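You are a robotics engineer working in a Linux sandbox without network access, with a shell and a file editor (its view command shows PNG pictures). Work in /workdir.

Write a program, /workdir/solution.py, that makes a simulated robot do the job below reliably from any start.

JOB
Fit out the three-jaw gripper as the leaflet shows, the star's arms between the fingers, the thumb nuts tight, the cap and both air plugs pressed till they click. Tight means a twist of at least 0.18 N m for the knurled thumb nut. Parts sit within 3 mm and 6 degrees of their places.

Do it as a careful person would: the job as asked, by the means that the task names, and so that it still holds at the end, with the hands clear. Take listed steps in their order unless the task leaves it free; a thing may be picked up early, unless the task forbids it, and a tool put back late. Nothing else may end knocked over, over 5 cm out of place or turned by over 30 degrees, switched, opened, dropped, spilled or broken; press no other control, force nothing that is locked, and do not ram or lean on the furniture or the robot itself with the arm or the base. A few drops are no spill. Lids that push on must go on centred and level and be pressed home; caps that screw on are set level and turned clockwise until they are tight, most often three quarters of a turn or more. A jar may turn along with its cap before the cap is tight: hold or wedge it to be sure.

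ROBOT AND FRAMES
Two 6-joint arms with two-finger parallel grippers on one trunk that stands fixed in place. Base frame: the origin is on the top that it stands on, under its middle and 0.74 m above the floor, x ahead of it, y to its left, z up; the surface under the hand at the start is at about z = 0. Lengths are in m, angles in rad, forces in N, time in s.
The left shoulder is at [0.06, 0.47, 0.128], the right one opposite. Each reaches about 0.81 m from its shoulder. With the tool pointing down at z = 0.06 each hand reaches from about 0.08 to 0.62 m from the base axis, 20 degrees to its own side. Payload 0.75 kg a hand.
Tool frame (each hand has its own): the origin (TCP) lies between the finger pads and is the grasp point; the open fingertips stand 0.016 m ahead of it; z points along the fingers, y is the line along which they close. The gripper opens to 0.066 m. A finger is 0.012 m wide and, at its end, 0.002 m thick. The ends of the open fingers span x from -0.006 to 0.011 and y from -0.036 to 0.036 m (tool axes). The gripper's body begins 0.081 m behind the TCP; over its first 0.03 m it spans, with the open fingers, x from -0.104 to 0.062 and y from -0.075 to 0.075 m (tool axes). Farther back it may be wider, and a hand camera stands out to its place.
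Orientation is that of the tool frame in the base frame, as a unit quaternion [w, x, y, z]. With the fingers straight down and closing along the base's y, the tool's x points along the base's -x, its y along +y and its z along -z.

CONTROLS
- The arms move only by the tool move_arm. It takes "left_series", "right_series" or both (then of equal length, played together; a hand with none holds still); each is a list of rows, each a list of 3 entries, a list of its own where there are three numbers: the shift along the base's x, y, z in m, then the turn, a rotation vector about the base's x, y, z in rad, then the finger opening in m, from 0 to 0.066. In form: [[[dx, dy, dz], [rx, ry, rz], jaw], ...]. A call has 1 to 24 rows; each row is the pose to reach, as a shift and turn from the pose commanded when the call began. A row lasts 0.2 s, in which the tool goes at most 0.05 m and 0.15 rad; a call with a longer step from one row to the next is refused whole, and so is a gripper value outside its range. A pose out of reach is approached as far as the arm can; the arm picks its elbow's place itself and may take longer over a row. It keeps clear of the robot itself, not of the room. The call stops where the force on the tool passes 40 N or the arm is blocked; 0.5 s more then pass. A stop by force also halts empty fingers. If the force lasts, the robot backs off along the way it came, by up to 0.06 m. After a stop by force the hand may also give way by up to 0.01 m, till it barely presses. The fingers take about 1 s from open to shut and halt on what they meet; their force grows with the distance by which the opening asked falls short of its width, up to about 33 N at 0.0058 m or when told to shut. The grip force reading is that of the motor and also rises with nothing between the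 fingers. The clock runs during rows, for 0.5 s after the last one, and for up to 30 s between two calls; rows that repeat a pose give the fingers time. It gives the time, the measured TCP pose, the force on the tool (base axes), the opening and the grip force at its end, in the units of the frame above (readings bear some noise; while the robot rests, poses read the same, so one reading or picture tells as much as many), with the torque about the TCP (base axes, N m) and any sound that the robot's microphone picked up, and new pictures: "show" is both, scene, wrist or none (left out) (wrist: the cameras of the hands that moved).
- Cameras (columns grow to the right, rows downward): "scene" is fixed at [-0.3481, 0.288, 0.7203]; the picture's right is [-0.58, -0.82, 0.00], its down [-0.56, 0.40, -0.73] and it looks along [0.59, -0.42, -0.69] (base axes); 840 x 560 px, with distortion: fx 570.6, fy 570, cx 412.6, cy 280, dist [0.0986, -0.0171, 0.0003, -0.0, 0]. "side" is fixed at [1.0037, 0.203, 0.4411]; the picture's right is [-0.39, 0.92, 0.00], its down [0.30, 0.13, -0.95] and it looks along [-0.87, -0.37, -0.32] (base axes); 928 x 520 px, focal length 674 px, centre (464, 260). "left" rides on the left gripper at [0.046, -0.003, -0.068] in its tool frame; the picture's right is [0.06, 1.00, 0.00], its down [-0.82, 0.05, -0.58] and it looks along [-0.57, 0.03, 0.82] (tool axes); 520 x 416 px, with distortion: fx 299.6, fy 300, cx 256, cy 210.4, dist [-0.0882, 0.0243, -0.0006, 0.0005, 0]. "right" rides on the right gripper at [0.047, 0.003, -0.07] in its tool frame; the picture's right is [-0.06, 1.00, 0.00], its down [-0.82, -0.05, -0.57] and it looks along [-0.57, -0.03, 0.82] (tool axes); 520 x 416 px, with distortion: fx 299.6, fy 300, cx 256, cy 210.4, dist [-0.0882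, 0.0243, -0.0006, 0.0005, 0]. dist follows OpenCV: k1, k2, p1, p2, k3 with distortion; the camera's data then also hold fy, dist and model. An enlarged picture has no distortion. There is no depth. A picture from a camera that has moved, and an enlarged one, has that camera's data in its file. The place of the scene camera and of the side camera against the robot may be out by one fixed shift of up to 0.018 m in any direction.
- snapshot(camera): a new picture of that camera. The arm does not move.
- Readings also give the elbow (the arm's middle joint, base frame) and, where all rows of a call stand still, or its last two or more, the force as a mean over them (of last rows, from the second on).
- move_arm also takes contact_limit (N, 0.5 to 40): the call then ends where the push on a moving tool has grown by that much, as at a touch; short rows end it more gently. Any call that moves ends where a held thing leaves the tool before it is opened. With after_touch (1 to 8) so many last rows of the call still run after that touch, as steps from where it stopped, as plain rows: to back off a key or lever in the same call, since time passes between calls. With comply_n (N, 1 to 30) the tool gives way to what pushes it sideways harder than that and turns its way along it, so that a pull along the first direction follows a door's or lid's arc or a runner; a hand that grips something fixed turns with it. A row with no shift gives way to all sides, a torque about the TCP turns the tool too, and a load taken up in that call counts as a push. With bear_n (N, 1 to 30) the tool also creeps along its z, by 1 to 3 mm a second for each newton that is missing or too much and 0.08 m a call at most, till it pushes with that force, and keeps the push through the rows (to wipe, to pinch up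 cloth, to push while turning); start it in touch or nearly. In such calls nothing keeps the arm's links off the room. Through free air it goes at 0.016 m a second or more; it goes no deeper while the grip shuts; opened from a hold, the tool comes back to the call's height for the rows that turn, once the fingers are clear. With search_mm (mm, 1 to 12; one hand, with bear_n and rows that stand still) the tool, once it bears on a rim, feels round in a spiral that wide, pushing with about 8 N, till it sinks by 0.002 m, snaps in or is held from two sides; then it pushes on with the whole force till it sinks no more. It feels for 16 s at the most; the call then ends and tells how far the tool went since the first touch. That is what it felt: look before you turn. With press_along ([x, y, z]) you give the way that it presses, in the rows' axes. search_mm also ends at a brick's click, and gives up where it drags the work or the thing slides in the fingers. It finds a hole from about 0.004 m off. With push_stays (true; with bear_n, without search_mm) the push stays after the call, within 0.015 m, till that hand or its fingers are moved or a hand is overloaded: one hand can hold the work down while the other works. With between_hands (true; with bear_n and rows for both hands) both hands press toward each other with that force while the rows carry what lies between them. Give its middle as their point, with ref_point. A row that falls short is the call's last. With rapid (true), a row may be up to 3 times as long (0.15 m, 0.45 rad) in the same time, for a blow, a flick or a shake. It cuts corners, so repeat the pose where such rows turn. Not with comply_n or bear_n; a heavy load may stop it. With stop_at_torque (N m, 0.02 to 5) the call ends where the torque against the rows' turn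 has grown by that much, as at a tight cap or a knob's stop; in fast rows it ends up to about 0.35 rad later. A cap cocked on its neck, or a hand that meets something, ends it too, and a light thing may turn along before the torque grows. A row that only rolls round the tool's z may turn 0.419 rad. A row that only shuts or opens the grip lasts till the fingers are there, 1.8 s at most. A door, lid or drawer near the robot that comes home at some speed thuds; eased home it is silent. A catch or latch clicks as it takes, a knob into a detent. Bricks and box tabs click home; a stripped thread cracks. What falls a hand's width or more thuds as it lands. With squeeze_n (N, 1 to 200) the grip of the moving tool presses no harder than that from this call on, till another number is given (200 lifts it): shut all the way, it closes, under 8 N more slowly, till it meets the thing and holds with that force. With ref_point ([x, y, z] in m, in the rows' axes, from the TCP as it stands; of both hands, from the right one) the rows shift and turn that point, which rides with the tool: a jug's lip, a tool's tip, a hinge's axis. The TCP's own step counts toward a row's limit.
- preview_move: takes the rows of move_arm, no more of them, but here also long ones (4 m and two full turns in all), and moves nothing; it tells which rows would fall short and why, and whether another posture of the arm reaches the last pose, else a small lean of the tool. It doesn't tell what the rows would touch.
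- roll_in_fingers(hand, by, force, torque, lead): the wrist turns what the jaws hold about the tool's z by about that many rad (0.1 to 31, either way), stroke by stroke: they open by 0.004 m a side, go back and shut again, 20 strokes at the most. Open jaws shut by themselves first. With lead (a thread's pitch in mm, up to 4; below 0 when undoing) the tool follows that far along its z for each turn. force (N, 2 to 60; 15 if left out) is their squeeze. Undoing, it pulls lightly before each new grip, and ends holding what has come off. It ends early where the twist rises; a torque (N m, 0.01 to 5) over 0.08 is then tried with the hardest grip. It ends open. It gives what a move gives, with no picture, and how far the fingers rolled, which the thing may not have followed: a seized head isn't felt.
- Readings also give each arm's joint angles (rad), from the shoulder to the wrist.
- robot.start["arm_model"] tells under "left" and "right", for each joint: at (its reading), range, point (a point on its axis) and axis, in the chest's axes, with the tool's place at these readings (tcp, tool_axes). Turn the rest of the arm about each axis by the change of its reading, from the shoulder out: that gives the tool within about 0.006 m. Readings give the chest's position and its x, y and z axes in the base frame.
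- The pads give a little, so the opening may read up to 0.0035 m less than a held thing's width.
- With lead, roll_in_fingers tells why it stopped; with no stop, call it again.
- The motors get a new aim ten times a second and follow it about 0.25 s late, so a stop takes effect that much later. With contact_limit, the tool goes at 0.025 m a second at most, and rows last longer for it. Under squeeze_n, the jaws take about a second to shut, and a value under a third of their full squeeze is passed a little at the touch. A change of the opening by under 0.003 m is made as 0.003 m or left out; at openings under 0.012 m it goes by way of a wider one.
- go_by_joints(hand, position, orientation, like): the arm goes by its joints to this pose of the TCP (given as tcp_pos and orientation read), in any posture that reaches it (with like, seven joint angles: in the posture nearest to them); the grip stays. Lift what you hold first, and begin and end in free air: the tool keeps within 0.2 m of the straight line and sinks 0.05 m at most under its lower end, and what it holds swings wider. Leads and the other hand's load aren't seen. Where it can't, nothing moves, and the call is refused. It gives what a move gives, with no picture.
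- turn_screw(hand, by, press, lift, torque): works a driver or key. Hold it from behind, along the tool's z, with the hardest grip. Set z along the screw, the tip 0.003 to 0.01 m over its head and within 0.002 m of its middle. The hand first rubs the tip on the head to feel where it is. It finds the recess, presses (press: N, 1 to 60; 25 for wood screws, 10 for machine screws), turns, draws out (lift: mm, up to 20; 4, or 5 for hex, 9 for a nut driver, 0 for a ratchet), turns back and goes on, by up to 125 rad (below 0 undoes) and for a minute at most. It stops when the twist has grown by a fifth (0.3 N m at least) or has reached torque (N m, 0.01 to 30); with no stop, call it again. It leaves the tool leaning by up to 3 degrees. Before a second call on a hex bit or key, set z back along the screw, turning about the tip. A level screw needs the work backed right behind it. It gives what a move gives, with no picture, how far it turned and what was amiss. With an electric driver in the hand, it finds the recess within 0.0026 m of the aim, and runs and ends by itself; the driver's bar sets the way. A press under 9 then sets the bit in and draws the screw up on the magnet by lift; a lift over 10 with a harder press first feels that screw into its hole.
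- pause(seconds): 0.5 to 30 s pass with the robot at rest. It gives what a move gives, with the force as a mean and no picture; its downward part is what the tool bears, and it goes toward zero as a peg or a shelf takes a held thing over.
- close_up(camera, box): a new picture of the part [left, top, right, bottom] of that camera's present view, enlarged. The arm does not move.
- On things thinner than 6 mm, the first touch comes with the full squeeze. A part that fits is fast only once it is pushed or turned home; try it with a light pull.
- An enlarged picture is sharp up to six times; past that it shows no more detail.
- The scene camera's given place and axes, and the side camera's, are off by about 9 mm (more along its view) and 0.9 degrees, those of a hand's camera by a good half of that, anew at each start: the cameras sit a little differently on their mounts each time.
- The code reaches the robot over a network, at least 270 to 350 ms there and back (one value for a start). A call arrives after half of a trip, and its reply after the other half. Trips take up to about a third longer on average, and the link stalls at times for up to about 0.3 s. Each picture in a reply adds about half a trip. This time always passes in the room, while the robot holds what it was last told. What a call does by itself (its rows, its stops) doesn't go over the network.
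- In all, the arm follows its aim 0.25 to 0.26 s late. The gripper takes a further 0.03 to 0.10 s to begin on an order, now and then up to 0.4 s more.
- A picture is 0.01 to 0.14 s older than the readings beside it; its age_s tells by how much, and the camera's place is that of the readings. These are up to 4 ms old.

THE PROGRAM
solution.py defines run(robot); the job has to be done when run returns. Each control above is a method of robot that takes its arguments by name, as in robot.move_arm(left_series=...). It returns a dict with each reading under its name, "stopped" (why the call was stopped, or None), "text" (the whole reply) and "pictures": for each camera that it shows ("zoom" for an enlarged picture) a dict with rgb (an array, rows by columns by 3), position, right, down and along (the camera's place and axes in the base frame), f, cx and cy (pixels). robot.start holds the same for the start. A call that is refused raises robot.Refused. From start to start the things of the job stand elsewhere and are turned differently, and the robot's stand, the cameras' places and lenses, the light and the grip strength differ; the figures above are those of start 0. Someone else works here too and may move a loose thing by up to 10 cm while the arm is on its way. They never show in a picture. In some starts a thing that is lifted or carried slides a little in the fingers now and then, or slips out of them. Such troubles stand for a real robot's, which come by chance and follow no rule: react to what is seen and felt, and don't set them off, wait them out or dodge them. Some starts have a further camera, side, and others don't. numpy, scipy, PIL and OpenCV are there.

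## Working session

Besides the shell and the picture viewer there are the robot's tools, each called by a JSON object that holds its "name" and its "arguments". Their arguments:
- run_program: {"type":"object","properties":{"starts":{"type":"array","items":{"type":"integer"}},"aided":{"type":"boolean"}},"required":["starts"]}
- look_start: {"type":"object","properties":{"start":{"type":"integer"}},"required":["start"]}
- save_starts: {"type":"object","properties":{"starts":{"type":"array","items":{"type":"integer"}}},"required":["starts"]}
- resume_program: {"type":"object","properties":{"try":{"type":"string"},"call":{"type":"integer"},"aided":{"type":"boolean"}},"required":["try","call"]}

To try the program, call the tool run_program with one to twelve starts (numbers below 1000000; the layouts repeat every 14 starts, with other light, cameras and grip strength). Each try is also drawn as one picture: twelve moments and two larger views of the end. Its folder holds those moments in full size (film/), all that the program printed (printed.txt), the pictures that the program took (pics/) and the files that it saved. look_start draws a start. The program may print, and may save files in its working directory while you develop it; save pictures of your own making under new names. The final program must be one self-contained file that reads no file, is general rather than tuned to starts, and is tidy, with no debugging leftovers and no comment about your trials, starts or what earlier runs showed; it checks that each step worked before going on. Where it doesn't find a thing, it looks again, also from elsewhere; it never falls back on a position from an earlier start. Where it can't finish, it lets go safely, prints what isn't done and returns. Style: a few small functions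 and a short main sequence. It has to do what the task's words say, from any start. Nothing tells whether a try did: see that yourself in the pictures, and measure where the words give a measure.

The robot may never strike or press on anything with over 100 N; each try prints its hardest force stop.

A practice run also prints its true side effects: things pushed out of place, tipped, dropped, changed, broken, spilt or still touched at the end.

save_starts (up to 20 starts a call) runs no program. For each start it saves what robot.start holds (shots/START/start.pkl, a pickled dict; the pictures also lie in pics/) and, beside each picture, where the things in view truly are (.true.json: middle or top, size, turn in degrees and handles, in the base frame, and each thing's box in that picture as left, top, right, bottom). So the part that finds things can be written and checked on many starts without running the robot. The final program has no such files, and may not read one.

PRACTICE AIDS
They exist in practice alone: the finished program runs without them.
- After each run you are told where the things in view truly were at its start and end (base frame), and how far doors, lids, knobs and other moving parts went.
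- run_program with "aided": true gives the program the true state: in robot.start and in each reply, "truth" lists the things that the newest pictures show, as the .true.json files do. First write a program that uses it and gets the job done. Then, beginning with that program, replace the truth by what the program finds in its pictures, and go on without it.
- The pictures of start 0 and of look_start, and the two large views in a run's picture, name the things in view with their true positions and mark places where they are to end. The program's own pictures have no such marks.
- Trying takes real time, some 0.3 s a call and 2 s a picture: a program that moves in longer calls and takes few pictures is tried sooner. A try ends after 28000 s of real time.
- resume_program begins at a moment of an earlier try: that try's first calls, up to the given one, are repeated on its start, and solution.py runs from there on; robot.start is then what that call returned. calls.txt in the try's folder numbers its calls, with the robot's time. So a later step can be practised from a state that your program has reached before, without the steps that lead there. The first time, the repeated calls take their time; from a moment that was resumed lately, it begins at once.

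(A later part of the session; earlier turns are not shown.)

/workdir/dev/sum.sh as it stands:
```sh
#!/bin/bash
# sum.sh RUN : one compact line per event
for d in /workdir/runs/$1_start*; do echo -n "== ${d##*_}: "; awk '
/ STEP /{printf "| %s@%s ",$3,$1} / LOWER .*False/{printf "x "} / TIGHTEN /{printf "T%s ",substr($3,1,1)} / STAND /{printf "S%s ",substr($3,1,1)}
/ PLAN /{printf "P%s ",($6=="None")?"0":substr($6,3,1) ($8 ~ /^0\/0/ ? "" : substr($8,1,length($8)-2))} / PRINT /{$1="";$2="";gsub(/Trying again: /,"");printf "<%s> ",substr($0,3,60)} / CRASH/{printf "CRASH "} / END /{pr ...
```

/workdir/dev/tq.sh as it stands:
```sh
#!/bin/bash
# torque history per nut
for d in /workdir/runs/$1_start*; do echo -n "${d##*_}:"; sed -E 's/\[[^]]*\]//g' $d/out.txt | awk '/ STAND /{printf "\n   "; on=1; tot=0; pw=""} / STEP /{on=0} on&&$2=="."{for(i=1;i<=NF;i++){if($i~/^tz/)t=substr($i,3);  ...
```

{"name": "run_program", "arguments": {"starts": [76,77,78,79,80,81,82,83,84,85,86,87]}}

```text
start 76: the program ran to its end; ended at 2090 s after 1249 calls; force stops 0; side effects: none; picture: runs/033_start76/film.png
truly, at the start (base frame, m): green spring middle [0.054, 0.13, 0.009], turned 72.0 degrees; pusher star middle [-0.001, -0.152, 0.006], turned 92.0 degrees; gripper finger middle [0.206, -0.155, 0.015], turned -179.0 degrees; gripper finger middle [0.237, -0.209, 0.015], turned -162.0 degrees; gripper finger middle [0.22, -0.312, 0.015], turned 162.0 degrees; red cap middle [0.325, 0.132, 0.019], turned -156.0 degrees; knurled thumb nut middle [0.287, 0.034, 0.027], turned -47.0 degrees; knurled thumb nut middle [0.274, 0.109, 0.027], turned -156.0 degrees; knurled thumb nut middle [0.251, 0.159, 0.027], turned -156.0 degrees; blue air plug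 middle [0.144, 0.238, 0.027], turned 173.0 degrees; blue air plug middle [0.151, 0.288, 0.027], turned 173.0 degrees; parts board middle [0.299, 0.121, 0.01], turned 114.0 degrees; plug holder middle [0.147, 0.263, 0.013], turned 83.0 degrees
truly, at the end (base frame, m): green spring middle [0.136, -0.011, 0.092], turned 57.0 degrees; pusher star middle [0.144, -0.01, 0.107], turned 91.0 degrees; gripper finger middle [0.163, 0.038, 0.106], turned 60.0 degrees; gripper finger middle [0.08, -0.01, 0.106], turned 180.0 degrees; gripper finger middle [0.163, -0.058, 0.106], turned -60.0 degrees; red cap middle [0.135, -0.01, 0.121], turned 119.0 degrees; knurled thumb nut middle [0.066, -0.01, 0.118], turned -105.0 degrees; knurled thumb nut middle [0.17, 0.05, 0.118], turned 131.0 degrees; knurled thumb nut middle [0.169, -0.07, 0.118], turned 138.0 degrees; blue air plug middle [0.211, -0.03, 0.076], turned -121.0 degrees; blue air plug middle [0.211, 0.01, 0.076], turned -93.0 degrees; plug holder middle [0.149, 0.265, 0.013], turned 84.0 degrees; parts board middle [0.299, 0.123, 0.01], turned 114.0 degrees
Trying again: the nut does not become tight.

start 77: the program ran to its end; ended at 1713 s after 970 calls; force stops 0; side effects: none; picture: runs/033_start77/film.png
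truly, at the start (base frame, m): green spring middle [0.341, 0.294, 0.009], turned 7.0 degrees; pusher star middle [0.011, -0.196, 0.006], turned 101.0 degrees; gripper finger middle [0.188, -0.199, 0.015], turned 180.0 degrees; gripper finger middle [0.19, -0.156, 0.015], turned -177.0 degrees; gripper finger middle [0.284, -0.316, 0.015], turned -160.0 degrees; red cap middle [0.317, 0.206, 0.019], turned -170.0 degrees; knurled thumb nut middle [0.272, 0.142, 0.027], turned -170.0 degrees; knurled thumb nut middle [0.265, 0.185, 0.027], turned 53.0 degrees; knurled thumb nut middle [0.252, 0.25, 0.027], turned -170.0 degrees; blue air plug middle [0.145, 0.157, 0.027], turned -170.0 degrees; blue air plug middle [0.136, 0.206, 0.027], turned -170.0 degrees; parts board middle [0.29, 0.201, 0.01], turned 100.0 degrees; plug holder middle [0.141, 0.181, 0.013], turned 100.0 degrees
truly, at the end (base frame, m): green spring middle [0.135, -0.008, 0.092], turned -130.0 degrees; pusher star middle [0.144, -0.01, 0.107], turned 91.0 degrees; gripper finger middle [0.163, 0.038, 0.106], turned 60.0 degrees; gripper finger middle [0.163, -0.058, 0.106], turned -61.0 degrees; gripper finger middle [0.08, -0.01, 0.106], turned -179.0 degrees; red cap middle [0.135, -0.01, 0.121], turned 165.0 degrees; knurled thumb nut middle [0.066, -0.01, 0.118], turned 102.0 degrees; knurled thumb nut middle [0.169, -0.07, 0.118], turned -50.0 degrees; knurled thumb nut middle [0.17, 0.05, 0.118], turned 128.0 degrees; blue air plug middle [0.211, 0.01, 0.076], turned -125.0 degrees; blue air plug middle [0.211, -0.03, 0.076], turned -98.0 degrees; parts board middle [0.289, 0.202, 0.01], turned 100.0 degrees; plug holder middle [0.14, 0.183, 0.013], turned 100.0 degrees

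start 78: the program ran to its end; ended at 1511 s after 760 calls; force stops 0; side effects: none; picture: runs/033_start78/film.png
truly, at the start (base frame, m): green spring middle [0.061, -0.117, 0.009], turned 140.0 degrees; pusher star middle [0.032, -0.212, 0.006], turned 126.0 degrees; gripper finger middle [0.252, -0.138, 0.015], turned -35.0 degrees; gripper finger middle [0.233, -0.238, 0.015], turned -144.0 degrees; gripper finger middle [0.183, -0.336, 0.015], turned -129.0 degrees; red cap middle [0.296, 0.163, 0.019], turned 159.0 degrees; knurled thumb nut middle [0.224, 0.131, 0.027], turned 159.0 degrees; knurled thumb nut middle [0.244, 0.183, 0.027], turned 159.0 degrees; knurled thumb nut middle [0.263, 0.234, 0.027], turned 159.0 degrees; blue air plug middle [0.085, 0.126, 0.027], turned 151.0 degrees; blue air plug middle [0.109, 0.17, 0.027], turned 151.0 degrees; parts board middle [0.27, 0.173, 0.01], turned 69.0 degrees; plug holder middle [0.097, 0.148, 0.013], turned 61.0 degrees
truly, at the end (base frame, m): green spring middle [0.135, -0.012, 0.092], turned 139.0 degrees; pusher star middle [0.144, -0.01, 0.107], turned 90.0 degrees; gripper finger middle [0.163, 0.038, 0.106], turned 60.0 degrees; gripper finger middle [0.08, -0.01, 0.106], turned -180.0 degrees; gripper finger middle [0.163, -0.058, 0.106], turned -60.0 degrees; red cap middle [0.135, -0.01, 0.121], turned 134.0 degrees; knurled thumb nut middle [0.066, -0.01, 0.118], turned 173.0 degrees; knurled thumb nut middle [0.169, -0.07, 0.118], turned 109.0 degrees; knurled thumb nut middle [0.17, 0.05, 0.118], turned 113.0 degrees; blue air plug middle [0.211, 0.01, 0.076], turned -118.0 degrees; blue air plug middle [0.211, -0.03, 0.076], turned -114.0 degrees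; parts board middle [0.269, 0.174, 0.01], turned 69.0 degrees; plug holder middle [0.096, 0.149, 0.013], turned 60.0 degrees

start 79: the program ran to its end; ended at 1798 s after 1030 calls; force stops 0; side effects: none; picture: runs/033_start79/film.png
truly, at the start (base frame, m): green spring middle [0.004, 0.124, 0.009], turned -96.0 degrees; pusher star middle [0.112, -0.282, 0.006], turned -13.0 degrees; gripper finger middle [0.278, -0.108, 0.015], turned -150.0 degrees; gripper finger middle [0.231, -0.246, 0.015], turned -148.0 degrees; gripper finger middle [0.263, -0.176, 0.015], turned 160.0 degrees; red cap middle [0.285, 0.174, 0.019], turned -153.0 degrees; knurled thumb nut middle [0.26, 0.1, 0.027], turned -153.0 degrees; knurled thumb nut middle [0.235, 0.149, 0.027], turned -153.0 degrees; knurled thumb nut middle [0.193, 0.207, 0.027], turned -39.0 degrees; blue air plug middle [0.035, 0.182, 0.027], turned -174.0 degrees; blue air plug middle [0.03, 0.231, 0.027], turned -174.0 degrees; parts board middle [0.26, 0.162, 0.01], turned 117.0 degrees; plug holder middle [0.032, 0.206, 0.013], turned 96.0 degrees
truly, at the end (base frame, m): green spring middle [0.135, -0.009, 0.092], turned -140.0 degrees; pusher star middle [0.144, -0.01, 0.107], turned 89.0 degrees; gripper finger middle [0.163, -0.058, 0.106], turned -60.0 degrees; gripper finger middle [0.079, -0.01, 0.106], turned -180.0 degrees; gripper finger middle [0.163, 0.038, 0.106], turned 60.0 degrees; red cap middle [0.135, -0.01, 0.121], turned 167.0 degrees; knurled thumb nut middle [0.066, -0.01, 0.118], turned -165.0 degrees; knurled thumb nut middle [0.17, -0.07, 0.118], turned 169.0 degrees; knurled thumb nut middle [0.17, 0.05, 0.118], turned -123.0 degrees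; blue air plug middle [0.211, -0.03, 0.076], turned -84.0 degrees; blue air plug middle [0.211, 0.01, 0.076], turned -80.0 degrees; parts board middle [0.26, 0.162, 0.01], turned 117.0 degrees; plug holder middle [0.033, 0.205, 0.013], turned 96.0 degrees

start 80: the program ran to its end; ended at 2012 s after 1131 calls; force stops 0; side effects: none; picture: runs/033_start80/film.png
truly, at the start (base frame, m): green spring middle [-0.003, 0.105, 0.009], turned -102.0 degrees; pusher star middle [0.014, -0.301, 0.006], turned -24.0 degrees; gripper finger middle [0.21, -0.186, 0.015], turned -155.0 degrees; gripper finger middle [0.158, -0.276, 0.015], turned -180.0 degrees; gripper finger middle [0.247, -0.359, 0.015], turned -132.0 degrees; red cap middle [0.204, 0.129, 0.019], turned -176.0 degrees; knurled thumb nut middle [0.152, 0.071, 0.027], turned -176.0 degrees; knurled thumb nut middle [0.13, 0.131, 0.027], turned 160.0 degrees; knurled thumb nut middle [0.145, 0.18, 0.027], turned -176.0 degrees; blue air plug middle [0.067, 0.132, 0.027], turned 171.0 degrees; blue air plug middle [0.074, 0.181, 0.027], turned 171.0 degrees; parts board middle [0.176, 0.127, 0.01], turned 94.0 degrees; plug holder middle [0.07, 0.157, 0.013], turned 81.0 degrees
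truly, at the end (base frame, m): green spring middle [0.134, -0.06, 0.092], turned -51.0 degrees; pusher star middle [0.131, -0.068, 0.107], turned -30.0 degrees; gripper finger middle [0.163, -0.108, 0.106], turned -60.0 degrees; gripper finger middle [0.163, -0.012, 0.106], turned 63.0 degrees; gripper finger middle [0.079, -0.06, 0.106], turned 180.0 degrees; red cap middle [0.135, -0.06, 0.121], turned -109.0 degrees; knurled thumb nut middle [0.169, -0.12, 0.118], turned 156.0 degrees; knurled thumb nut middle [0.17, 0.0, 0.118], turned 100.0 degrees; knurled thumb nut middle [0.066, -0.06, 0.118], turned 123.0 degrees; blue air plug middle [0.211, -0.04, 0.076], turned -115.0 degrees; blue air plug middle [0.211, -0.08, 0.076], turned -144.0 degrees; parts board middle [0.176, 0.129, 0.01], turned 94.0 degrees; plug holder middle [0.07, 0.159, 0.013], turned 81.0 degrees

start 81: the program ran to its end; ended at 1597 s after 865 calls; force stops 0; side effects: none; picture: runs/033_start81/film.png
truly, at the start (base frame, m): green spring middle [0.219, 0.246, 0.021], turned -16.0 degrees; pusher star middle [0.027, -0.221, 0.006], turned 108.0 degrees; gripper finger middle [0.251, -0.156, 0.015], turned 161.0 degrees; gripper finger middle [0.297, -0.22, 0.015], turned -152.0 degrees; gripper finger middle [0.214, -0.301, 0.015], turned -179.0 degrees; red cap middle [0.21, 0.196, 0.019], turned -170.0 degrees; knurled thumb nut middle [0.165, 0.132, 0.027], turned -170.0 degrees; knurled thumb nut middle [0.155, 0.186, 0.027], turned -170.0 degrees; knurled thumb nut middle [0.145, 0.24, 0.027], turned -170.0 degrees; blue air plug middle [0.005, 0.163, 0.027], turned -178.0 degrees; blue air plug middle [0.003, 0.213, 0.027], turned -178.0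 degrees; parts board middle [0.183, 0.191, 0.01], turned 100.0 degrees; plug holder middle [0.004, 0.188, 0.013], turned 92.0 degrees
truly, at the end (base frame, m): green spring middle [0.135, -0.009, 0.092], turned -56.0 degrees; pusher star middle [0.144, -0.01, 0.107], turned 91.0 degrees; gripper finger middle [0.163, -0.058, 0.106], turned -60.0 degrees; gripper finger middle [0.163, 0.038, 0.106], turned 60.0 degrees; gripper finger middle [0.08, -0.01, 0.106], turned 180.0 degrees; red cap middle [0.135, -0.01, 0.121], turned 178.0 degrees; knurled thumb nut middle [0.17, -0.07, 0.118], turned -173.0 degrees; knurled thumb nut middle [0.17, 0.05, 0.118], turned 128.0 degrees; knurled thumb nut middle [0.066, -0.01, 0.118], turned -171.0 degrees; blue air plug middle [0.211, -0.03, 0.076], turned -86.0 degrees; blue air plug middle [0.211, 0.01, 0.076], turned -54.0 degrees; parts board middle [0.182, 0.191, 0.01], turned 100.0 degrees; plug holder middle [0.004, 0.189, 0.013], turned 92.0 degrees
Trying again: the finger is no longer there.

start 82: the program ran to its end; ended at 1701 s after 994 calls; force stops 0; side effects: none; picture: runs/033_start82/film.png
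truly, at the start (base frame, m): green spring middle [0.268, 0.126, 0.009], turned 30.0 degrees; pusher star middle [0.078, -0.2, 0.006], turned 5.0 degrees; gripper finger middle [0.254, -0.153, 0.015], turned -150.0 degrees; gripper finger middle [0.1, -0.094, 0.015], turned 167.0 degrees; gripper finger middle [0.171, -0.261, 0.015], turned -68.0 degrees; red cap middle [0.326, 0.275, 0.019], turned -169.0 degrees; knurled thumb nut middle [0.281, 0.21, 0.027], turned -169.0 degrees; knurled thumb nut middle [0.271, 0.264, 0.027], turned -169.0 degrees; knurled thumb nut middle [0.27, 0.329, 0.027], turned -5.0 degrees; blue air plug middle [0.167, 0.218, 0.027], turned 169.0 degrees; blue air plug middle [0.177, 0.267, 0.027], turned 169.0 degrees; parts board middle [0.298, 0.269, 0.01], turned 101.0 degrees; plug holder middle [0.172, 0.242, 0.013], turned 79.0 degrees
truly, at the end (base frame, m): green spring middle [0.136, 0.041, 0.092], turned 59.0 degrees; pusher star middle [0.131, 0.033, 0.107], turned -30.0 degrees; gripper finger middle [0.08, 0.04, 0.106], turned 180.0 degrees; gripper finger middle [0.163, -0.008, 0.106], turned -60.0 degrees; gripper finger middle [0.163, 0.088, 0.106], turned 60.0 degrees; red cap middle [0.135, 0.04, 0.121], turned 136.0 degrees; knurled thumb nut middle [0.066, 0.04, 0.118], turned 123.0 degrees; knurled thumb nut middle [0.17, 0.1, 0.118], turned 128.0 degrees; knurled thumb nut middle [0.17, -0.02, 0.118], turned -72.0 degrees; blue air plug middle [0.211, 0.06, 0.076], turned -138.0 degrees; blue air plug middle [0.211, 0.02, 0.076], turned -126.0 degrees; parts board middle [0.298, 0.27, 0.01], turned 101.0 degrees; plug holder middle [0.173, 0.243, 0.013], turned 80.0 degrees

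start 83: the program ran to its end; ended at 1699 s after 927 calls; force stops 0; side effects: none; picture: runs/033_start83/film.png
truly, at the start (base frame, m): green spring middle [0.254, 0.206, 0.009], turned 92.0 degrees; pusher star middle [0.157, -0.19, 0.006], turned 140.0 degrees; gripper finger middle [0.287, -0.145, 0.015], turned 57.0 degrees; gripper finger middle [0.265, -0.213, 0.015], turned 175.0 degrees; gripper finger middle [0.283, -0.269, 0.015], turned -167.0 degrees; red cap middle [0.201, 0.22, 0.019], turned -97.0 degrees; knurled thumb nut middle [0.124, 0.153, 0.027], turned 177.0 degrees; knurled thumb nut middle [0.126, 0.208, 0.027], turned 177.0 degrees; knurled thumb nut middle [0.148, 0.263, 0.027], turned 141.0 degrees; blue air plug middle [0.007, 0.155, 0.027], turned 170.0 degrees; blue air plug middle [0.016, 0.204, 0.027], turned 170.0 degrees; parts board middle [0.154, 0.207, 0.01], turned 87.0 degrees; plug holder middle [0.011, 0.18, 0.013], turned 80.0 degrees
truly, at the end (base frame, m): green spring middle [0.134, -0.009, 0.092], turned 44.0 degrees; pusher star middle [0.144, -0.01, 0.107], turned 90.0 degrees; gripper finger middle [0.163, 0.038, 0.106], turned 60.0 degrees; gripper finger middle [0.079, -0.01, 0.106], turned -180.0 degrees; gripper finger middle [0.163, -0.058, 0.106], turned -60.0 degrees; red cap middle [0.135, -0.01, 0.121], turned -113.0 degrees; knurled thumb nut middle [0.17, 0.05, 0.118], turned 132.0 degrees; knurled thumb nut middle [0.066, -0.01, 0.118], turned 127.0 degrees; knurled thumb nut middle [0.17, -0.07, 0.118], turned 100.0 degrees; blue air plug middle [0.211, 0.01, 0.076], turned -97.0 degrees; blue air plug middle [0.211, -0.03, 0.076], turned -83.0 degrees; parts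 board middle [0.154, 0.207, 0.01], turned 87.0 degrees; plug holder middle [0.011, 0.176, 0.013], turned 80.0 degrees
Trying again: the spring is no longer there.

start 84: the program ran to its end; ended at 1720 s after 948 calls; force stops 0; side effects: none; picture: runs/033_start84/film.png
truly, at the start (base frame, m): green spring middle [0.323, -0.043, 0.009], turned 29.0 degrees; pusher star middle [-0.08, -0.138, 0.006], turned 93.0 degrees; gripper finger middle [0.239, -0.225, 0.015], turned 115.0 degrees; gripper finger middle [0.067, -0.192, 0.015], turned 172.0 degrees; gripper finger middle [0.015, -0.294, 0.015], turned 179.0 degrees; red cap middle [0.405, 0.039, 0.019], turned 114.0 degrees; knurled thumb nut middle [0.332, 0.067, 0.027], turned 114.0 degrees; knurled thumb nut middle [0.382, 0.09, 0.027], turned 114.0 degrees; knurled thumb nut middle [0.432, 0.113, 0.027], turned 114.0 degrees; blue air plug middle [0.095, 0.187, 0.027], turned 136.0 degrees; blue air plug middle [0.129, 0.223, 0.027], turned 136.0 degrees; parts board middle [0.394, 0.065, 0.01], turned 24.0 degrees; plug holder middle [0.112, 0.205, 0.013], turned 46.0 degrees
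truly, at the end (base frame, m): green spring middle [0.16, -0.034, 0.092], turned 79.0 degrees; pusher star middle [0.165, -0.038, 0.107], turned 44.0 degrees; gripper finger middle [0.213, -0.018, 0.106], turned 15.0 degrees; gripper finger middle [0.12, 0.007, 0.106], turned 135.0 degrees; gripper finger middle [0.144, -0.086, 0.106], turned -105.0 degrees; red cap middle [0.159, -0.032, 0.121], turned 8.0 degrees; knurled thumb nut middle [0.226, -0.014, 0.118], turned 55.0 degrees; knurled thumb nut middle [0.11, 0.017, 0.118], turned 53.0 degrees; knurled thumb nut middle [0.141, -0.098, 0.118], turned 46.0 degrees; blue air plug middle [0.199, -0.1, 0.076], turned -144.0 degrees; blue air plug middle [0.227, -0.071, 0.076], turned -16.0 degrees; plug holder middle [0.111, 0.207, 0.013], turned 45.0 degrees; parts board middle [0.392, 0.067, 0.01], turned 23.0 degrees

start 85: the program ran to its end; ended at 1846 s after 934 calls; force stops 0; side effects: none; picture: runs/033_start85/film.png
truly, at the start (base frame, m): green spring middle [0.26, 0.273, 0.009], turned 1.0 degrees; pusher star middle [-0.094, -0.088, 0.006], turned 104.0 degrees; gripper finger middle [0.218, -0.185, 0.015], turned 139.0 degrees; gripper finger middle [0.06, -0.207, 0.015], turned -30.0 degrees; gripper finger middle [0.114, -0.306, 0.015], turned 169.0 degrees; red cap middle [0.426, -0.002, 0.019], turned 32.0 degrees; knurled thumb nut middle [0.347, 0.05, 0.027], turned 98.0 degrees; knurled thumb nut middle [0.401, 0.057, 0.027], turned 98.0 degrees; knurled thumb nut middle [0.456, 0.065, 0.027], turned 98.0 degrees; blue air plug middle [0.107, 0.136, 0.027], turned 163.0 degrees; blue air plug middle [0.122, 0.184, 0.027], turned 163.0 degrees; parts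 board middle [0.405, 0.03, 0.01], turned 8.0 degrees; plug holder middle [0.115, 0.16, 0.013], turned 73.0 degrees
truly, at the end (base frame, m): green spring middle [0.159, -0.031, 0.092], turned -42.0 degrees; pusher star middle [0.161, -0.023, 0.107], turned 166.0 degrees; gripper finger middle [0.12, 0.008, 0.106], turned 135.0 degrees; gripper finger middle [0.213, -0.018, 0.106], turned 15.0 degrees; gripper finger middle [0.145, -0.086, 0.106], turned -105.0 degrees; red cap middle [0.159, -0.032, 0.121], turned 1.0 degrees; knurled thumb nut middle [0.226, -0.014, 0.118], turned 7.0 degrees; knurled thumb nut middle [0.141, -0.098, 0.118], turned -54.0 degrees; knurled thumb nut middle [0.11, 0.017, 0.118], turned 44.0 degrees; blue air plug middle [0.199, -0.1, 0.076], turned 163.0 degrees; blue air plug middle [0.227, -0.071, 0.076], turned 179.0 degrees; plug holder middle [0.115, 0.162, 0.013], turned 73.0 degrees; parts board middle [0.404, 0.031, 0.01], turned 7.0 degrees
Trying again: the spring is no longer there.
Trying again: the left arm stopped in row 7 (left hand): the held thing left the tool; the commanded pose is now the measured one.

start 86: the program ran to its end; ended at 1644 s after 866 calls; force stops 0; side effects: none; picture: runs/033_start86/film.png
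truly, at the start (base frame, m): green spring middle [0.116, -0.118, 0.009], turned 45.0 degrees; pusher star middle [0.059, -0.266, 0.006], turned 95.0 degrees; gripper finger middle [0.221, -0.188, 0.015], turned -163.0 degrees; gripper finger middle [0.29, -0.123, 0.015], turned -175.0 degrees; gripper finger middle [0.231, -0.317, 0.015], turned 172.0 degrees; red cap middle [0.217, 0.206, 0.019], turned 59.0 degrees; knurled thumb nut middle [0.148, 0.161, 0.027], turned 155.0 degrees; knurled thumb nut middle [0.172, 0.211, 0.027], turned 155.0 degrees; knurled thumb nut middle [0.195, 0.26, 0.027], turned 155.0 degrees; blue air plug middle [0.019, 0.179, 0.027], turned 171.0 degrees; blue air plug middle [0.027, 0.229, 0.027], turned 171.0 degrees; parts board middle [0.197, 0.199, 0.01], turned 65.0 degrees; plug holder middle [0.023, 0.204, 0.013], turned 81.0 degrees
truly, at the end (base frame, m): green spring middle [0.137, -0.011, 0.092], turned 47.0 degrees; pusher star middle [0.144, -0.01, 0.107], turned 90.0 degrees; gripper finger middle [0.08, -0.01, 0.106], turned 180.0 degrees; gripper finger middle [0.163, 0.038, 0.106], turned 60.0 degrees; gripper finger middle [0.163, -0.058, 0.106], turned -60.0 degrees; red cap middle [0.135, -0.01, 0.121], turned 33.0 degrees; knurled thumb nut middle [0.17, -0.07, 0.118], turned 136.0 degrees; knurled thumb nut middle [0.17, 0.05, 0.118], turned 100.0 degrees; knurled thumb nut middle [0.066, -0.01, 0.118], turned 146.0 degrees; blue air plug middle [0.211, -0.03, 0.076], turned -98.0 degrees; blue air plug middle [0.211, 0.01, 0.076], turned -97.0 degrees; parts board middle [0.197, 0.198, 0.01], turned 65.0 degrees; plug holder middle [0.023, 0.205, 0.013], turned 81.0 degrees

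start 87: the program ran to its end; ended at 1959 s after 1187 calls; force stops 0; side effects: none; picture: runs/033_start87/film.png
truly, at the start (base frame, m): green spring middle [0.071, 0.285, 0.009], turned -165.0 degrees; pusher star middle [0.013, -0.252, 0.006], turned 123.0 degrees; gripper finger middle [0.056, -0.143, 0.015], turned -176.0 degrees; gripper finger middle [0.186, -0.203, 0.015], turned -167.0 degrees; gripper finger middle [0.197, -0.33, 0.015], turned -162.0 degrees; red cap middle [0.299, 0.15, 0.019], turned -171.0 degrees; knurled thumb nut middle [0.256, 0.115, 0.027], turned 174.0 degrees; knurled thumb nut middle [0.262, 0.169, 0.027], turned 174.0 degrees; knurled thumb nut middle [0.268, 0.224, 0.027], turned 174.0 degrees; blue air plug middle [0.166, 0.234, 0.027], turned -157.0 degrees; blue air plug middle [0.147, 0.28, 0.027], turned -157.0 degrees; parts board middle [0.29, 0.166, 0.01], turned 84.0 degrees; plug holder middle [0.157, 0.257, 0.013], turned 113.0 degrees
truly, at the end (base frame, m): green spring middle [0.134, -0.009, 0.092], turned -156.0 degrees; pusher star middle [0.144, -0.01, 0.107], turned 90.0 degrees; gripper finger middle [0.163, -0.058, 0.106], turned -60.0 degrees; gripper finger middle [0.163, 0.038, 0.106], turned 60.0 degrees; gripper finger middle [0.079, -0.01, 0.106], turned -180.0 degrees; red cap middle [0.135, -0.01, 0.121], turned 164.0 degrees; knurled thumb nut middle [0.17, -0.07, 0.118], turned 150.0 degrees; knurled thumb nut middle [0.066, -0.01, 0.118], turned 170.0 degrees; knurled thumb nut middle [0.17, 0.05, 0.118], turned 102.0 degrees; blue air plug middle [0.211, 0.01, 0.076], turned -63.0 degrees; blue air plug middle [0.211, -0.03, 0.076], turned -98.0 degrees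; plug holder middle [0.155, 0.259, 0.013], turned 113.0 degrees; parts board middle [0.29, 0.167, 0.01], turned 84.0 degrees
Trying again: the nut does not become tight.
```

```bash
cd /workdir && dev/sum.sh 033 | sed -E 's/T0 //g; s/@[0-9]+//g; s/ P[lr](10\/10)? / /g' | cut -c1-700
```

```text
== start76: | spring | star | cap | finger | finger | finger | nut Sl <the nut does not become tight.> Sl | nut Sr | nut x x Sr | plug | plug Pl14/0 END 1249 2704
== start77: | spring | star | cap | finger | finger | finger | nut Sl | nut Sr | nut Sr | plug x | plug END 970 2159
== start78: | spring | star | cap | finger | finger | finger | nut Sl | nut Sr | nut Sr | plug | plug END 760 1981
== start79: | spring | star | cap | finger | finger | finger | nut Sl | nut Sr | nut Sr | plug | plug END 1030 2332
== start80: | spring | star | cap | finger x | finger | finger Pr20/20 | nut Sr | nut Sr | nut Sr | plug | plug x END 1131 2654
== start81: | spring | star | cap | finger <the finger is no longer there.> | finger | finger | nut Sl | nut Sr | nut Sr | plug | plug END 865 2077
== start82: | spring Pl4/0 | star | cap | finger | finger | finger | nut Sl | nut x Sl | nut Sr | plug | plug END 994 2260
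== start83: | spring <the spring is no longer there.> | star | cap | finger | finger | finger | nut x Sl | nut Sr | nut Sr | plug | plug END 927 2293
== start84: | spring | star | cap | finger | finger | finger | nut Sr | nut x x Sl | nut Pl20/20 x x Sr | plug | plug x END 948 2254
== start85: | spring <the spring is no longer there.> | star | cap | finger | finger | finger | nut <the left arm stopped in row 7 (left hand): the held thing le> Sr | nut x Sl | nut Pl34/40 x Sr | plug | plug END 934 2543
== start86: | spring | star | cap | finger | finger | finger | nut Sl | nut Sr | nut Sr | plug | plug END 866 2119
== start87: | spring | star | cap | finger x | finger | finger | nut Sl <the nut does not become tight.> Sl | nut Sr | nut Sr | plug | plug END 1187 2554
```

```bash
cd /workdir && dev/tq.sh 033 | sed -E 's/ 0;/;/g; s/ 0\./ ./g' | cut -c1-900 | awk 'length>330 || /^start/' ; n=$(grep -m1 -n ' STAND ' runs/033_start76/out.txt | cut -d: -f1); tail -n +$n runs/033_start76/out.txt | head -45 | sed -E 's/ +/ /g' | cut -c1-170
```

```text
start76:
    S@3.6 -0.06 .13 .25 .30; S@3.6 .20 .14 .06 .11; S@3.6 .17 .13 .12 .12; S@3.6 .16 .10 .09 .07; S@3.6 .12 .12 .11 .05; S@3.6 .21 .17 .12 .04; S@3.6 .20 .14 .15 .04; S@3.6 .20 .17 .12 -0.06; S@3.5 .20 .17 .14 .10; S@3.5 .22 .19 .14 .02; S@3.5 .22 .18 .15 .06; S@3.5 .23 .20 .15 .12; S@3.5 .17 .15 .16 .12; S@3.5 .20 .16 .13 .12; S@3.5 .20 .21 .17 .13; S@3.5 .20 .23 .13 .10; S@3.5 .20 .14 .10 .09; S@3.5 .20 .20 .15 .05; S@3.5 .20 .18 .16 .10; S@3.5
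start77:
start78:
start79:
    S@5.9 .08 .14 .21 .25; S@5.9 .14 .03 .15 .15; S@5.9 .22 .19 .05 .14; S@5.9 .01 .11 .13 .17; S@5.9 .19 .20 .06 .10; S@5.9 .19 .07 .07 .15; S@5.9 .17 .19 .09 .13; S@5.9 .17 .09 .08 .15; S@5.9 .23 .19 .20 .10; S@5.9 .22 .18 .16 .02; S@5.9 .21 .18 .09 .09; S@5.9 .20 .15 .10 .11; S@5.9 .15 .15 .19 .14; S@5.9 .20 .17 .11 .12; S@5.9 .23 .16 .18 .08; S@5.9 .18 .14 .18 .14; S@5.9 .29 .21 .16 .12;
start80:
start81:
start82:
start83:
start84:
start85:
start86:
start87:
    S@3.6 .07 .12 .25 .31; S@3.6 .14 .09 .09 .17; S@3.6 .18 .09 .08 .20; S@3.6 .14 .03 .13 .22; S@3.6 .07 .13 .08 .06; S@3.6 .14 .15 .15 .09; S@3.6 .20 .11 .09 .09; S@3.6 .17 .14 .11 .11; S@3.6 .19 .17 .09 .09; S@3.6 .14 .20 .13 .08; S@3.6 .17 .13 .12 .08; S@3.6 .20 .16 .10 .08; S@3.6 .21 .18 .14 .08; S@3.6 .16 .16 .13 .10; S@3.6 .13 .17 .12 .04; S@3.6 .18 .18 .14 .07; S@3.6 .18 .18 .10 .08; S@3.6 .20 .18 .14 .11; S@3.6 .21 .15 .13 .06;
350 STAND left [ 14. -160. 138.]
351 . l 7 t711 [ 34.8 60.8 131.4] [0.3 0. ] F [-0.2 1.7 0. ] tz-0.03 w-126 gap 37.1 
352 . l 1 t712 [ 34.7 61. 131.3] [0.2 0.1] F [-2.4 8.7 -2.2] tz0.01 w-146 gap 37.1 
353 . l 1 t713 [ 34.9 60.9 131.2] [0.2 0.2] F [-2.9 8.5 -1.8] tz-0.02 w-147 gap 37.1 
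354 . l 1 t714 [ 34.9 60.8 131.1] [0.2 0.2] F [-2.2 9. -2.2] tz-0.01 w-147 gap 37.1 
355 . l 1 t716 [ 33.9 60.4 131.1] [-0.4 0.1] F [-1.9 4.1 1.4] tz-0.03 w-146 gap 22.4 
356 . l 20 t720 [ 33.7 57.7 130.4] [-0.1 -0.2] F [-2.1 1.8 -0.7] tz0.08 w23 gap 22.4 
357 . l 15 t724 [ 33. 59.6 130.1] [-0.3 0.3] F [-0.7 2.2 2.5] tz0.04 w151 gap 22.4 
358 . l 1 t726 [ 33.1 59.6 130.1] [-0.3 0.3] F [-0.4 -0.2 1.5] tz0.03 w151 gap 37.4 
359 . l 7 t728 [ 34.3 58.7 129.7] [-0.2 -0.1] F [ 0.1 -4. 1.9] tz0.00 w-8 gap 37.4 
360 . l 6 t730 [ 34.4 58.9 129.4] [-0.2 -0. ] F [ 1.4 -3.1 2.2] tz0.00 w-146 gap 37.4 
361 . l 1 t731 [ 34.4 59.2 129.3] [-0.1 0.1] F [0.4 0.4 0.1] tz0.01 w-147 gap 37.4 
362 . l 1 t732 [ 33.8 61.3 129.6] [-0.3 0.7] F [-0.3 2.5 -3. ] tz0.00 w-147 gap 37.4 
363 . l 1 t733 [ 34.2 61.8 129.8] [-0.3 0.8] F [-1.1 1.5 -2.4] tz0.01 w-147 gap 37.4 
364 . l 1 t734 [ 34.8 59.9 132. ] [0.1 0.6] F [-0.9 3.8 -4.1] tz0.02 w-147 gap 37.4 
365 . l 1 t735 [ 34.2 59.7 132.4] [0. 0.5] F [ 1. -2.5 0.4] tz0.00 w-147 gap 24.5 
366 . l 20 t740 [ 33.9 58.1 132.5] [-0. 0.] F [ 0. -4.1 -0.9] tz0.05 w23 gap 24.5 
367 . l 15 t744 [ 33.5 59.4 132.1] [-0.1 0.4] F [-2. 2.9 -2.8] tz0.06 w151 gap 24.5 
368 . l 1 t745 [ 34.5 59.3 132.4] [0.2 0.4] F [-0.3 -2. -1.4] tz-0.01 w151 gap 37.4 
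369 . l 7 t748 [ 34.3 58.7 133. ] [0.1 0.2] F [ 0.7 -2.7 -2. ] tz0.00 w4 gap 37.4 
370 . l 7 t750 [ 34.1 58.9 133.5] [0.1 0.2] F [-0.8 2.5 -4. ] tz0.04 w-146 gap 37.4 
371 . l 1 t751 [ 34.1 59.2 133.7] [0.1 0.3] F [-0.5 0.8 0.9] tz0.04 w-146 gap 24.5 
372 . l 20 t756 [ 34. 59.1 133.4] [-0. 0.2] F [-2. 5.2 -1.1] tz0.05 w24 gap 24.5 
373 . l 15 t760 [ 34.1 59. 133.2] [0. 0.2] F [-2.6 3. -0.4] tz0.08 w151 gap 24.1 
374 . l 1 t761 [ 34.4 58.9 133.5] [0.2 0.2] F [-1.2 3.8 -3.6] tz0.03 w151 gap 37.4 
375 . l 7 t763 [ 35.6 59.1 134.2] [0.3 0.2] F [-0.3 3.5 -3.3] tz0.02 w-8 gap 37.4 
376 . l 6 t765 [ 35.3 58.9 134.7] [0.2 0.1] F [ 1.3 -2.2 -0.5] tz0.04 w-146 gap 37.4 
377 . l 1 t767 [ 33.8 58.2 134.9] [0.2 0.1] F [ 0.3 -2.9 -0.7] tz0.00 w-146 gap 24.5 
378 . l 20 t772 [ 33.7 59.5 134.5] [0.2 0.3] F [-0.7 2.2 0.1] tz0.07 w23 gap 24.5 
379 . l 15 t775 [ 34.5 58.5 134.5] [0.1 0.1] F [ 0.6 -5.7 0.4] tz0.00 w151 gap 24.5 
380 . l 1 t777 [ 34.8 58.4 134.6] [ 0.2 -0.1] F [ 1.4 -5.1 -0.1] tz-0.01 w151 gap 37.4 
381 . l 7 t779 [ 34.7 58.7 135.1] [ 0.1 -0.1] F [-0.3 1.6 -2.7] tz0.02 w-8 gap 37.4 
382 . l 6 t781 [ 35.3 58.5 135.6] [ 0.3 -0.1] F [ 1.2 -3.8 -0.2] tz-0.01 w-146 gap 37.4 
383 . l 1 t782 [ 35.5 58. 135.6] [ 0.3 -0.3] F [ 3. -9.5 2.5] tz-0.03 w-147 gap 37.4 
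384 . l 1 t783 [ 34.7 58. 135.7] [ 0.2 -0.3] F [ 1.7 -5.2 1.8] tz0.01 w-147 gap 37.4 
385 . l 1 t784 [ 33.8 59.7 133.3] [-0.2 0.1] F [ 1.4 -8.4 3.3] tz0.02 w-146 gap 37.4 
386 . l 1 t785 [ 34.1 60.2 132.2] [-0.2 -0.1] F [ 2.8 -10. 3.9] tz-0.04 w-146 gap 24.5 
387 . l 20 t790 [ 33.8 58.4 132.1] [-0.3 -0.4] F [ 1.4 -6.7 0.8] tz0.04 w23 gap 24.5 
388 . l 15 t794 [ 33.5 59.4 131.8] [-0.2 -0.2] F [ 0.6 -2. -2.9] tz0.12 w151 gap 24.5 
389 . l 1 t795 [ 33.9 60.4 131.8] [-0.1 0.1] F [ 0.5 -1.6 -1.9] tz0.07 w151 gap 37.4 
390 . l 7 t798 [ 33.6 60.8 132. ] [-0.1 0.2] F [ 1. -3.6 -1. ] tz-0.02 w-8 gap 37.4 
391 . l 6 t800 [ 33.8 60.8 132.1] [-0.4 0.1] F [ 2. -5.1 -0.1] tz-0.01 w-145 gap 37.4 
392 . l 1 t801 [ 34.7 60.9 132.5] [-0. 0.2] F [ 0.9 -0.5 -1.7] tz-0.01 w-147 gap 37.4 
393 . l 1 t802 [ 34.5 60.8 132.6] [-0.1 0.1] F [-0.2 -1.5 0.1] tz0.00 w-147 gap 24.5 
394 . l 20 t807 [ 33.9 57.8 132.3] [-0.1 -0.6] F [-0.9 -2.3 -5.5] tz0.06 w23 gap 24.5 
```

```bash
cd /workdir && n=$(grep -m1 -n 'torque grew' runs/033_start76/out.txt | cut -d: -f1); tail -n +$((n-2)) runs/033_start76/out.txt | head -48 | sed -E 's/ +/ /g; s/stopped in row/row/; s/ \(left hand\)//; s/the torque against//' | cut -c1-130; grep -A22 'does not become' runs/033_start76/out.txt | tail -16 | sed -E 's/ +/ /g' | cut -c1-130
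```

```text
404 . l 6 t832 [ 34. 60.8 133.1] [-0. 0.2] F [ 0.6 0.3 -1.5] tz-0.01 w-146 gap 37.4 
405 . l 1 t833 [ 34.5 60.8 133.3] [0.1 0.2] F [-0.1 0.8 0.3] tz0.00 w-146 gap 24.5 
406 . l 20 t837 [ 35.5 58.2 133. ] [ 0.1 -0.7] F [-2. 2.4 0.6] tz-0.08 w-49 gap 24.5 row 13: the torque grew by the amount asked; 
407 . l 1 t838 [ 35.4 58.3 133.1] [ 0.2 -0.6] F [-0.3 2.9 -0.5] tz0.02 w-49 gap 37.4 
408 . l 5 t840 [ 36.1 60.2 136.2] [1.1 0.7] F [-2.9 9.8 -2.6] tz0.00 w-147 gap 37.4 
409 . l 1 t841 [ 34.1 58.2 136.3] [0.2 0.1] F [-0.3 1.1 2.1] tz0.00 w-147 gap 37.4 
410 . l 1 t842 [ 34.7 58.1 135.2] [ 0.3 -0.2] F [ 0.5 -3.1 4.4] tz0.00 w-147 gap 37.4 
411 . l 1 t843 [ 34.8 58.9 133.7] [0.2 0.1] F [ 1.4 -3.9 3.6] tz-0.03 w-147 gap 37.4 
412 . l 1 t844 [ 34. 59.2 133.4] [-0.1 0.1] F [-1.1 -1.4 4.4] tz-0.02 w-146 gap 24.5 
413 . l 1 t846 [ 33.9 59. 133.4] [-0.1 0.1] F [ 1.4 -6.1 10.9] tz-0.06 w-145 gap 24.5 
414 . l 1 t847 [ 33.7 58.8 133.3] [-0.1 -0. ] F [ 0.1 -6.4 9.5] tz0.13 w-143 gap 24.1 
415 . l 1 t848 [ 33.7 58.8 133.3] [-0.1 -0.1] F [-0.9 -2.9 5.2] tz0.25 w-142 gap 24.1 
416 . l 1 t849 [ 33.7 58.4 133.1] [-0.2 -0.2] F [ 1. -6.3 9.5] tz0.30 w-140 gap 24.5 
416 TIGHTEN 0.3
417 . l 1 t850 [ 34.6 58.9 133. ] [ 0.1 -0.2] F [-0.6 -3.5 2.8] tz0.03 w-139 gap 37.4 
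418 . l 1 t851 [ 34.5 59.4 132.8] [-0.1 -0.1] F [ 0. 2.4 -0.1] tz-0.01 w-146 gap 37.4 
419 . l 1 t852 [ 33.8 59.4 132.7] [-0.3 0. ] F [-0.6 1.4 0.8] tz-0.07 w-146 gap 24.5 
420 . l 20 t854 [ 33.6 58.5 132.6] [-0.3 -0.2] F [ 0. 0.7 -0.8] tz-0.28 w-139 gap 24.5 row 3: the torque grew by the amount asked;
421 . l 1 t855 [ 33.7 58.5 132.6] [-0.2 -0.1] F [ 0.4 0. -0.5] tz0.01 w-140 gap 37.4 
422 . l 1 t856 [ 33.9 58.5 132.6] [-0.2 -0.2] F [ 0.1 -0.3 -0.3] tz-0.02 w-147 gap 37.4 
423 . l 1 t857 [ 34.3 59. 132.8] [-0.1 -0. ] F [-0.2 -0.1 -0.2] tz0.02 w-147 gap 37.4 
424 . l 1 t858 [ 34. 59.2 132.7] [-0.2 -0.1] F [-0.7 -4.5 1. ] tz-0.02 w-147 gap 24.8 
425 . l 1 t860 [ 34.1 59.4 132.7] [-0.3 0. ] F [ 0. -1. 0.3] tz0.20 w-145 gap 24.8 
426 . l 1 t860 [ 33.8 59.8 132.7] [-0.2 0. ] F [-1.4 0.4 0. ] tz0.14 w-143 gap 24.8 
427 . l 1 t862 [ 33.8 59.7 132.6] [-0.3 0. ] F [-0.1 -2.1 0. ] tz0.06 w-141 gap 24.5 
428 . l 1 t863 [ 34. 60. 132.7] [-0.3 0.1] F [0. 1.7 0.2] tz0.11 w-139 gap 24.5 
428 TIGHTEN 0.2
429 . l 1 t864 [ 34. 60.1 132.7] [-0.3 0.1] F [-0.3 -1.7 0. ] tz0.04 w-139 gap 37.4 
430 . l 1 t865 [ 35. 59.8 132.6] [0. 0.1] F [ 1. -2.5 0.4] tz-0.01 w-146 gap 37.4 
431 . l 1 t866 [ 34.3 60. 132.3] [-0.1 0.1] F [ 1.5 -2.2 0.5] tz-0.02 w-146 gap 24.8 
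432 . l 20 t868 [ 34.3 59.7 132.3] [-0.3 0.1] F [ 0.7 -0.3 0.6] tz-0.22 w-135 gap 24.5 row 3: the torque grew by the amount asked;
433 . l 1 t869 [ 34.4 59.7 132.3] [-0.2 0. ] F [-0.7 0. 0.4] tz0.00 w-136 gap 37.4 
434 . l 1 t870 [ 34.5 59.9 132.3] [-0.1 0.1] F [ 0.1 -2.1 0.4] tz0.00 w-147 gap 37.4 
435 . l 1 t872 [ 34.3 60. 132.3] [-0.1 0.1] F [-0.1 -1.1 0.1] tz0.00 w-147 gap 24.8 
436 . l 1 t873 [ 34.4 60.4 132.3] [-0.2 0.3] F [-0.3 1.2 0.7] tz0.17 w-145 gap 24.8 
437 . l 1 t874 [ 34.5 60.3 132.3] [-0.2 0.2] F [ 0.5 -1.9 1.7] tz0.13 w-144 gap 24.8 
438 . l 1 t875 [ 34.7 60.6 132.4] [-0.1 0.3] F [-1.1 4.6 -0.9] tz0.12 w-142 gap 24.5 
439 . l 1 t876 [ 34.8 60.7 132.4] [-0.2 0.3] F [0.6 1.9 0.6] tz0.12 w-139 gap 24.5 
439 TIGHTEN 0.17
440 . l 1 t877 [ 34.5 60.8 132.5] [-0.2 0.3] F [-1.4 4.2 -2. ] tz0.07 w-139 gap 37.4 
441 . l 1 t878 [ 34.7 59.8 132.3] [-0.1 0.1] F [ 1.4 -5.9 3.8] tz-0.02 w-146 gap 37.4 
442 . l 1 t880 [ 34.4 59.9 132.4] [-0. 0.2] F [ 1.9 -3.1 2.8] tz-0.03 w-146 gap 24.8 
443 . l 20 t881 [ 34.7 60.2 132.4] [-0.3 0.2] F [-0.5 -0.3 0. ] tz-0.16 w-134 gap 24.5 row 3: the torque grew by the amount asked;
444 . l 1 t882 [ 34.7 60.2 132.4] [-0.2 0.2] F [-0.7 2.9 -1.3] tz0.00 w-135 gap 37.4 
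445 . l 1 t883 [ 34.8 60.2 132.5] [-0.1 0.1] F [ 0.8 1.2 -0.3] tz-0.03 w-146 gap 37.4 
446 . l 1 t885 [ 34.4 60.4 132.5] [-0.2 0.3] F [-0.5 2.3 0.9] tz0.01 w-147 gap 24.8 
447 . l 1 t886 [ 34.4 60.4 132.5] [-0.2 0.3] F [ 0. 0.9 -0.2] tz0.16 w-145 gap 24.8 
448 . l 1 t887 [ 34.4 60.4 132.5] [-0.2 0.2] F [ 0.1 -0.3 4.2] tz0.10 w-144 gap 24.8 
637 SIGHT nut 0.61 0.74 [-0.2 -0.4 -4.6] [-0.1 0.5 -0. ]
639 . l 16 t1122 [ 33.9 58.9 164.2] [-0.7 2.1] F [ 2.2 -10.8 2.5] tz0.00 w14 gap 37.1 
640 . l 0 t1123 [ 34.6 59.2 162.4] [-0.5 2.3] F [-0.8 2.6 -0.3] tz0.00 w14 gap 37.1 
641 trim [0.46] [-1.4 0.7 -1.3] [-0.1 0.3 0. ]
642 . l 2 t1125 [ 33.6 58.5 149.4] [-0.6 1.5] F [ 2.6 -8.5 2.5] tz-0.01 w14 gap 37.1 
643 . l 2 t1126 [ 34.2 59. 149.2] [-0.5 1. ] F [ 2.6 -11.9 1.8] tz0.00 w14 gap 37.1 
644 . l 2 t1127 [ 34.8 59.8 154. ] [-0.2 0.5] F [ 2.3 -10.2 0.6] tz0.01 w14 gap 37.1 
645 . l 1 t1128 [ 35.7 60.6 156.3] [0.1 0.3] F [ 2.8 -7.1 -1.3] tz-0.01 w14 gap 37.1 
646 . l 3 t1130 [ 34.5 59.2 144.7] [ 0.2 -0.6] F [ 3.2 -9.1 2. ] tz0.01 w14 gap 37.1 
647 . l 2 t1131 [ 34. 60.5 138.2] [ 0.1 -0.8] F [ 2.4 -9.9 3.1] tz0.02 w14 gap 37.1 
648 . l 1 t1132 [ 33.8 61. 137.8] [ 0.1 -0.6] F [ 0.2 1.5 -2.5] tz0.01 w14 gap 37.1 
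649 . l 1 t1133 [ 33.5 61.7 138.3] [ 0.1 -0.4] F [-1.9 9.4 -1.7] tz0.02 w14 gap 37.1 
650 . l 1 t1134 [ 34.1 60.5 135.5] [-0. 0.] F [-2.6 9.3 -3.1] tz0.00 w14 gap 37.1 
651 ? left hand would fall short: row 16 (row 16: joint 6 at its end (1 is at the shoulder); short by 0.002 m and 0.279 rad; anoth
652 STAND left [ 14. -160. 138.]
653 . l 7 t1137 [ 34.7 59.8 135.6] [0.1 0.3] F [-2. 4.8 -1. ] tz-0.01 w-125 gap 37.1 
```

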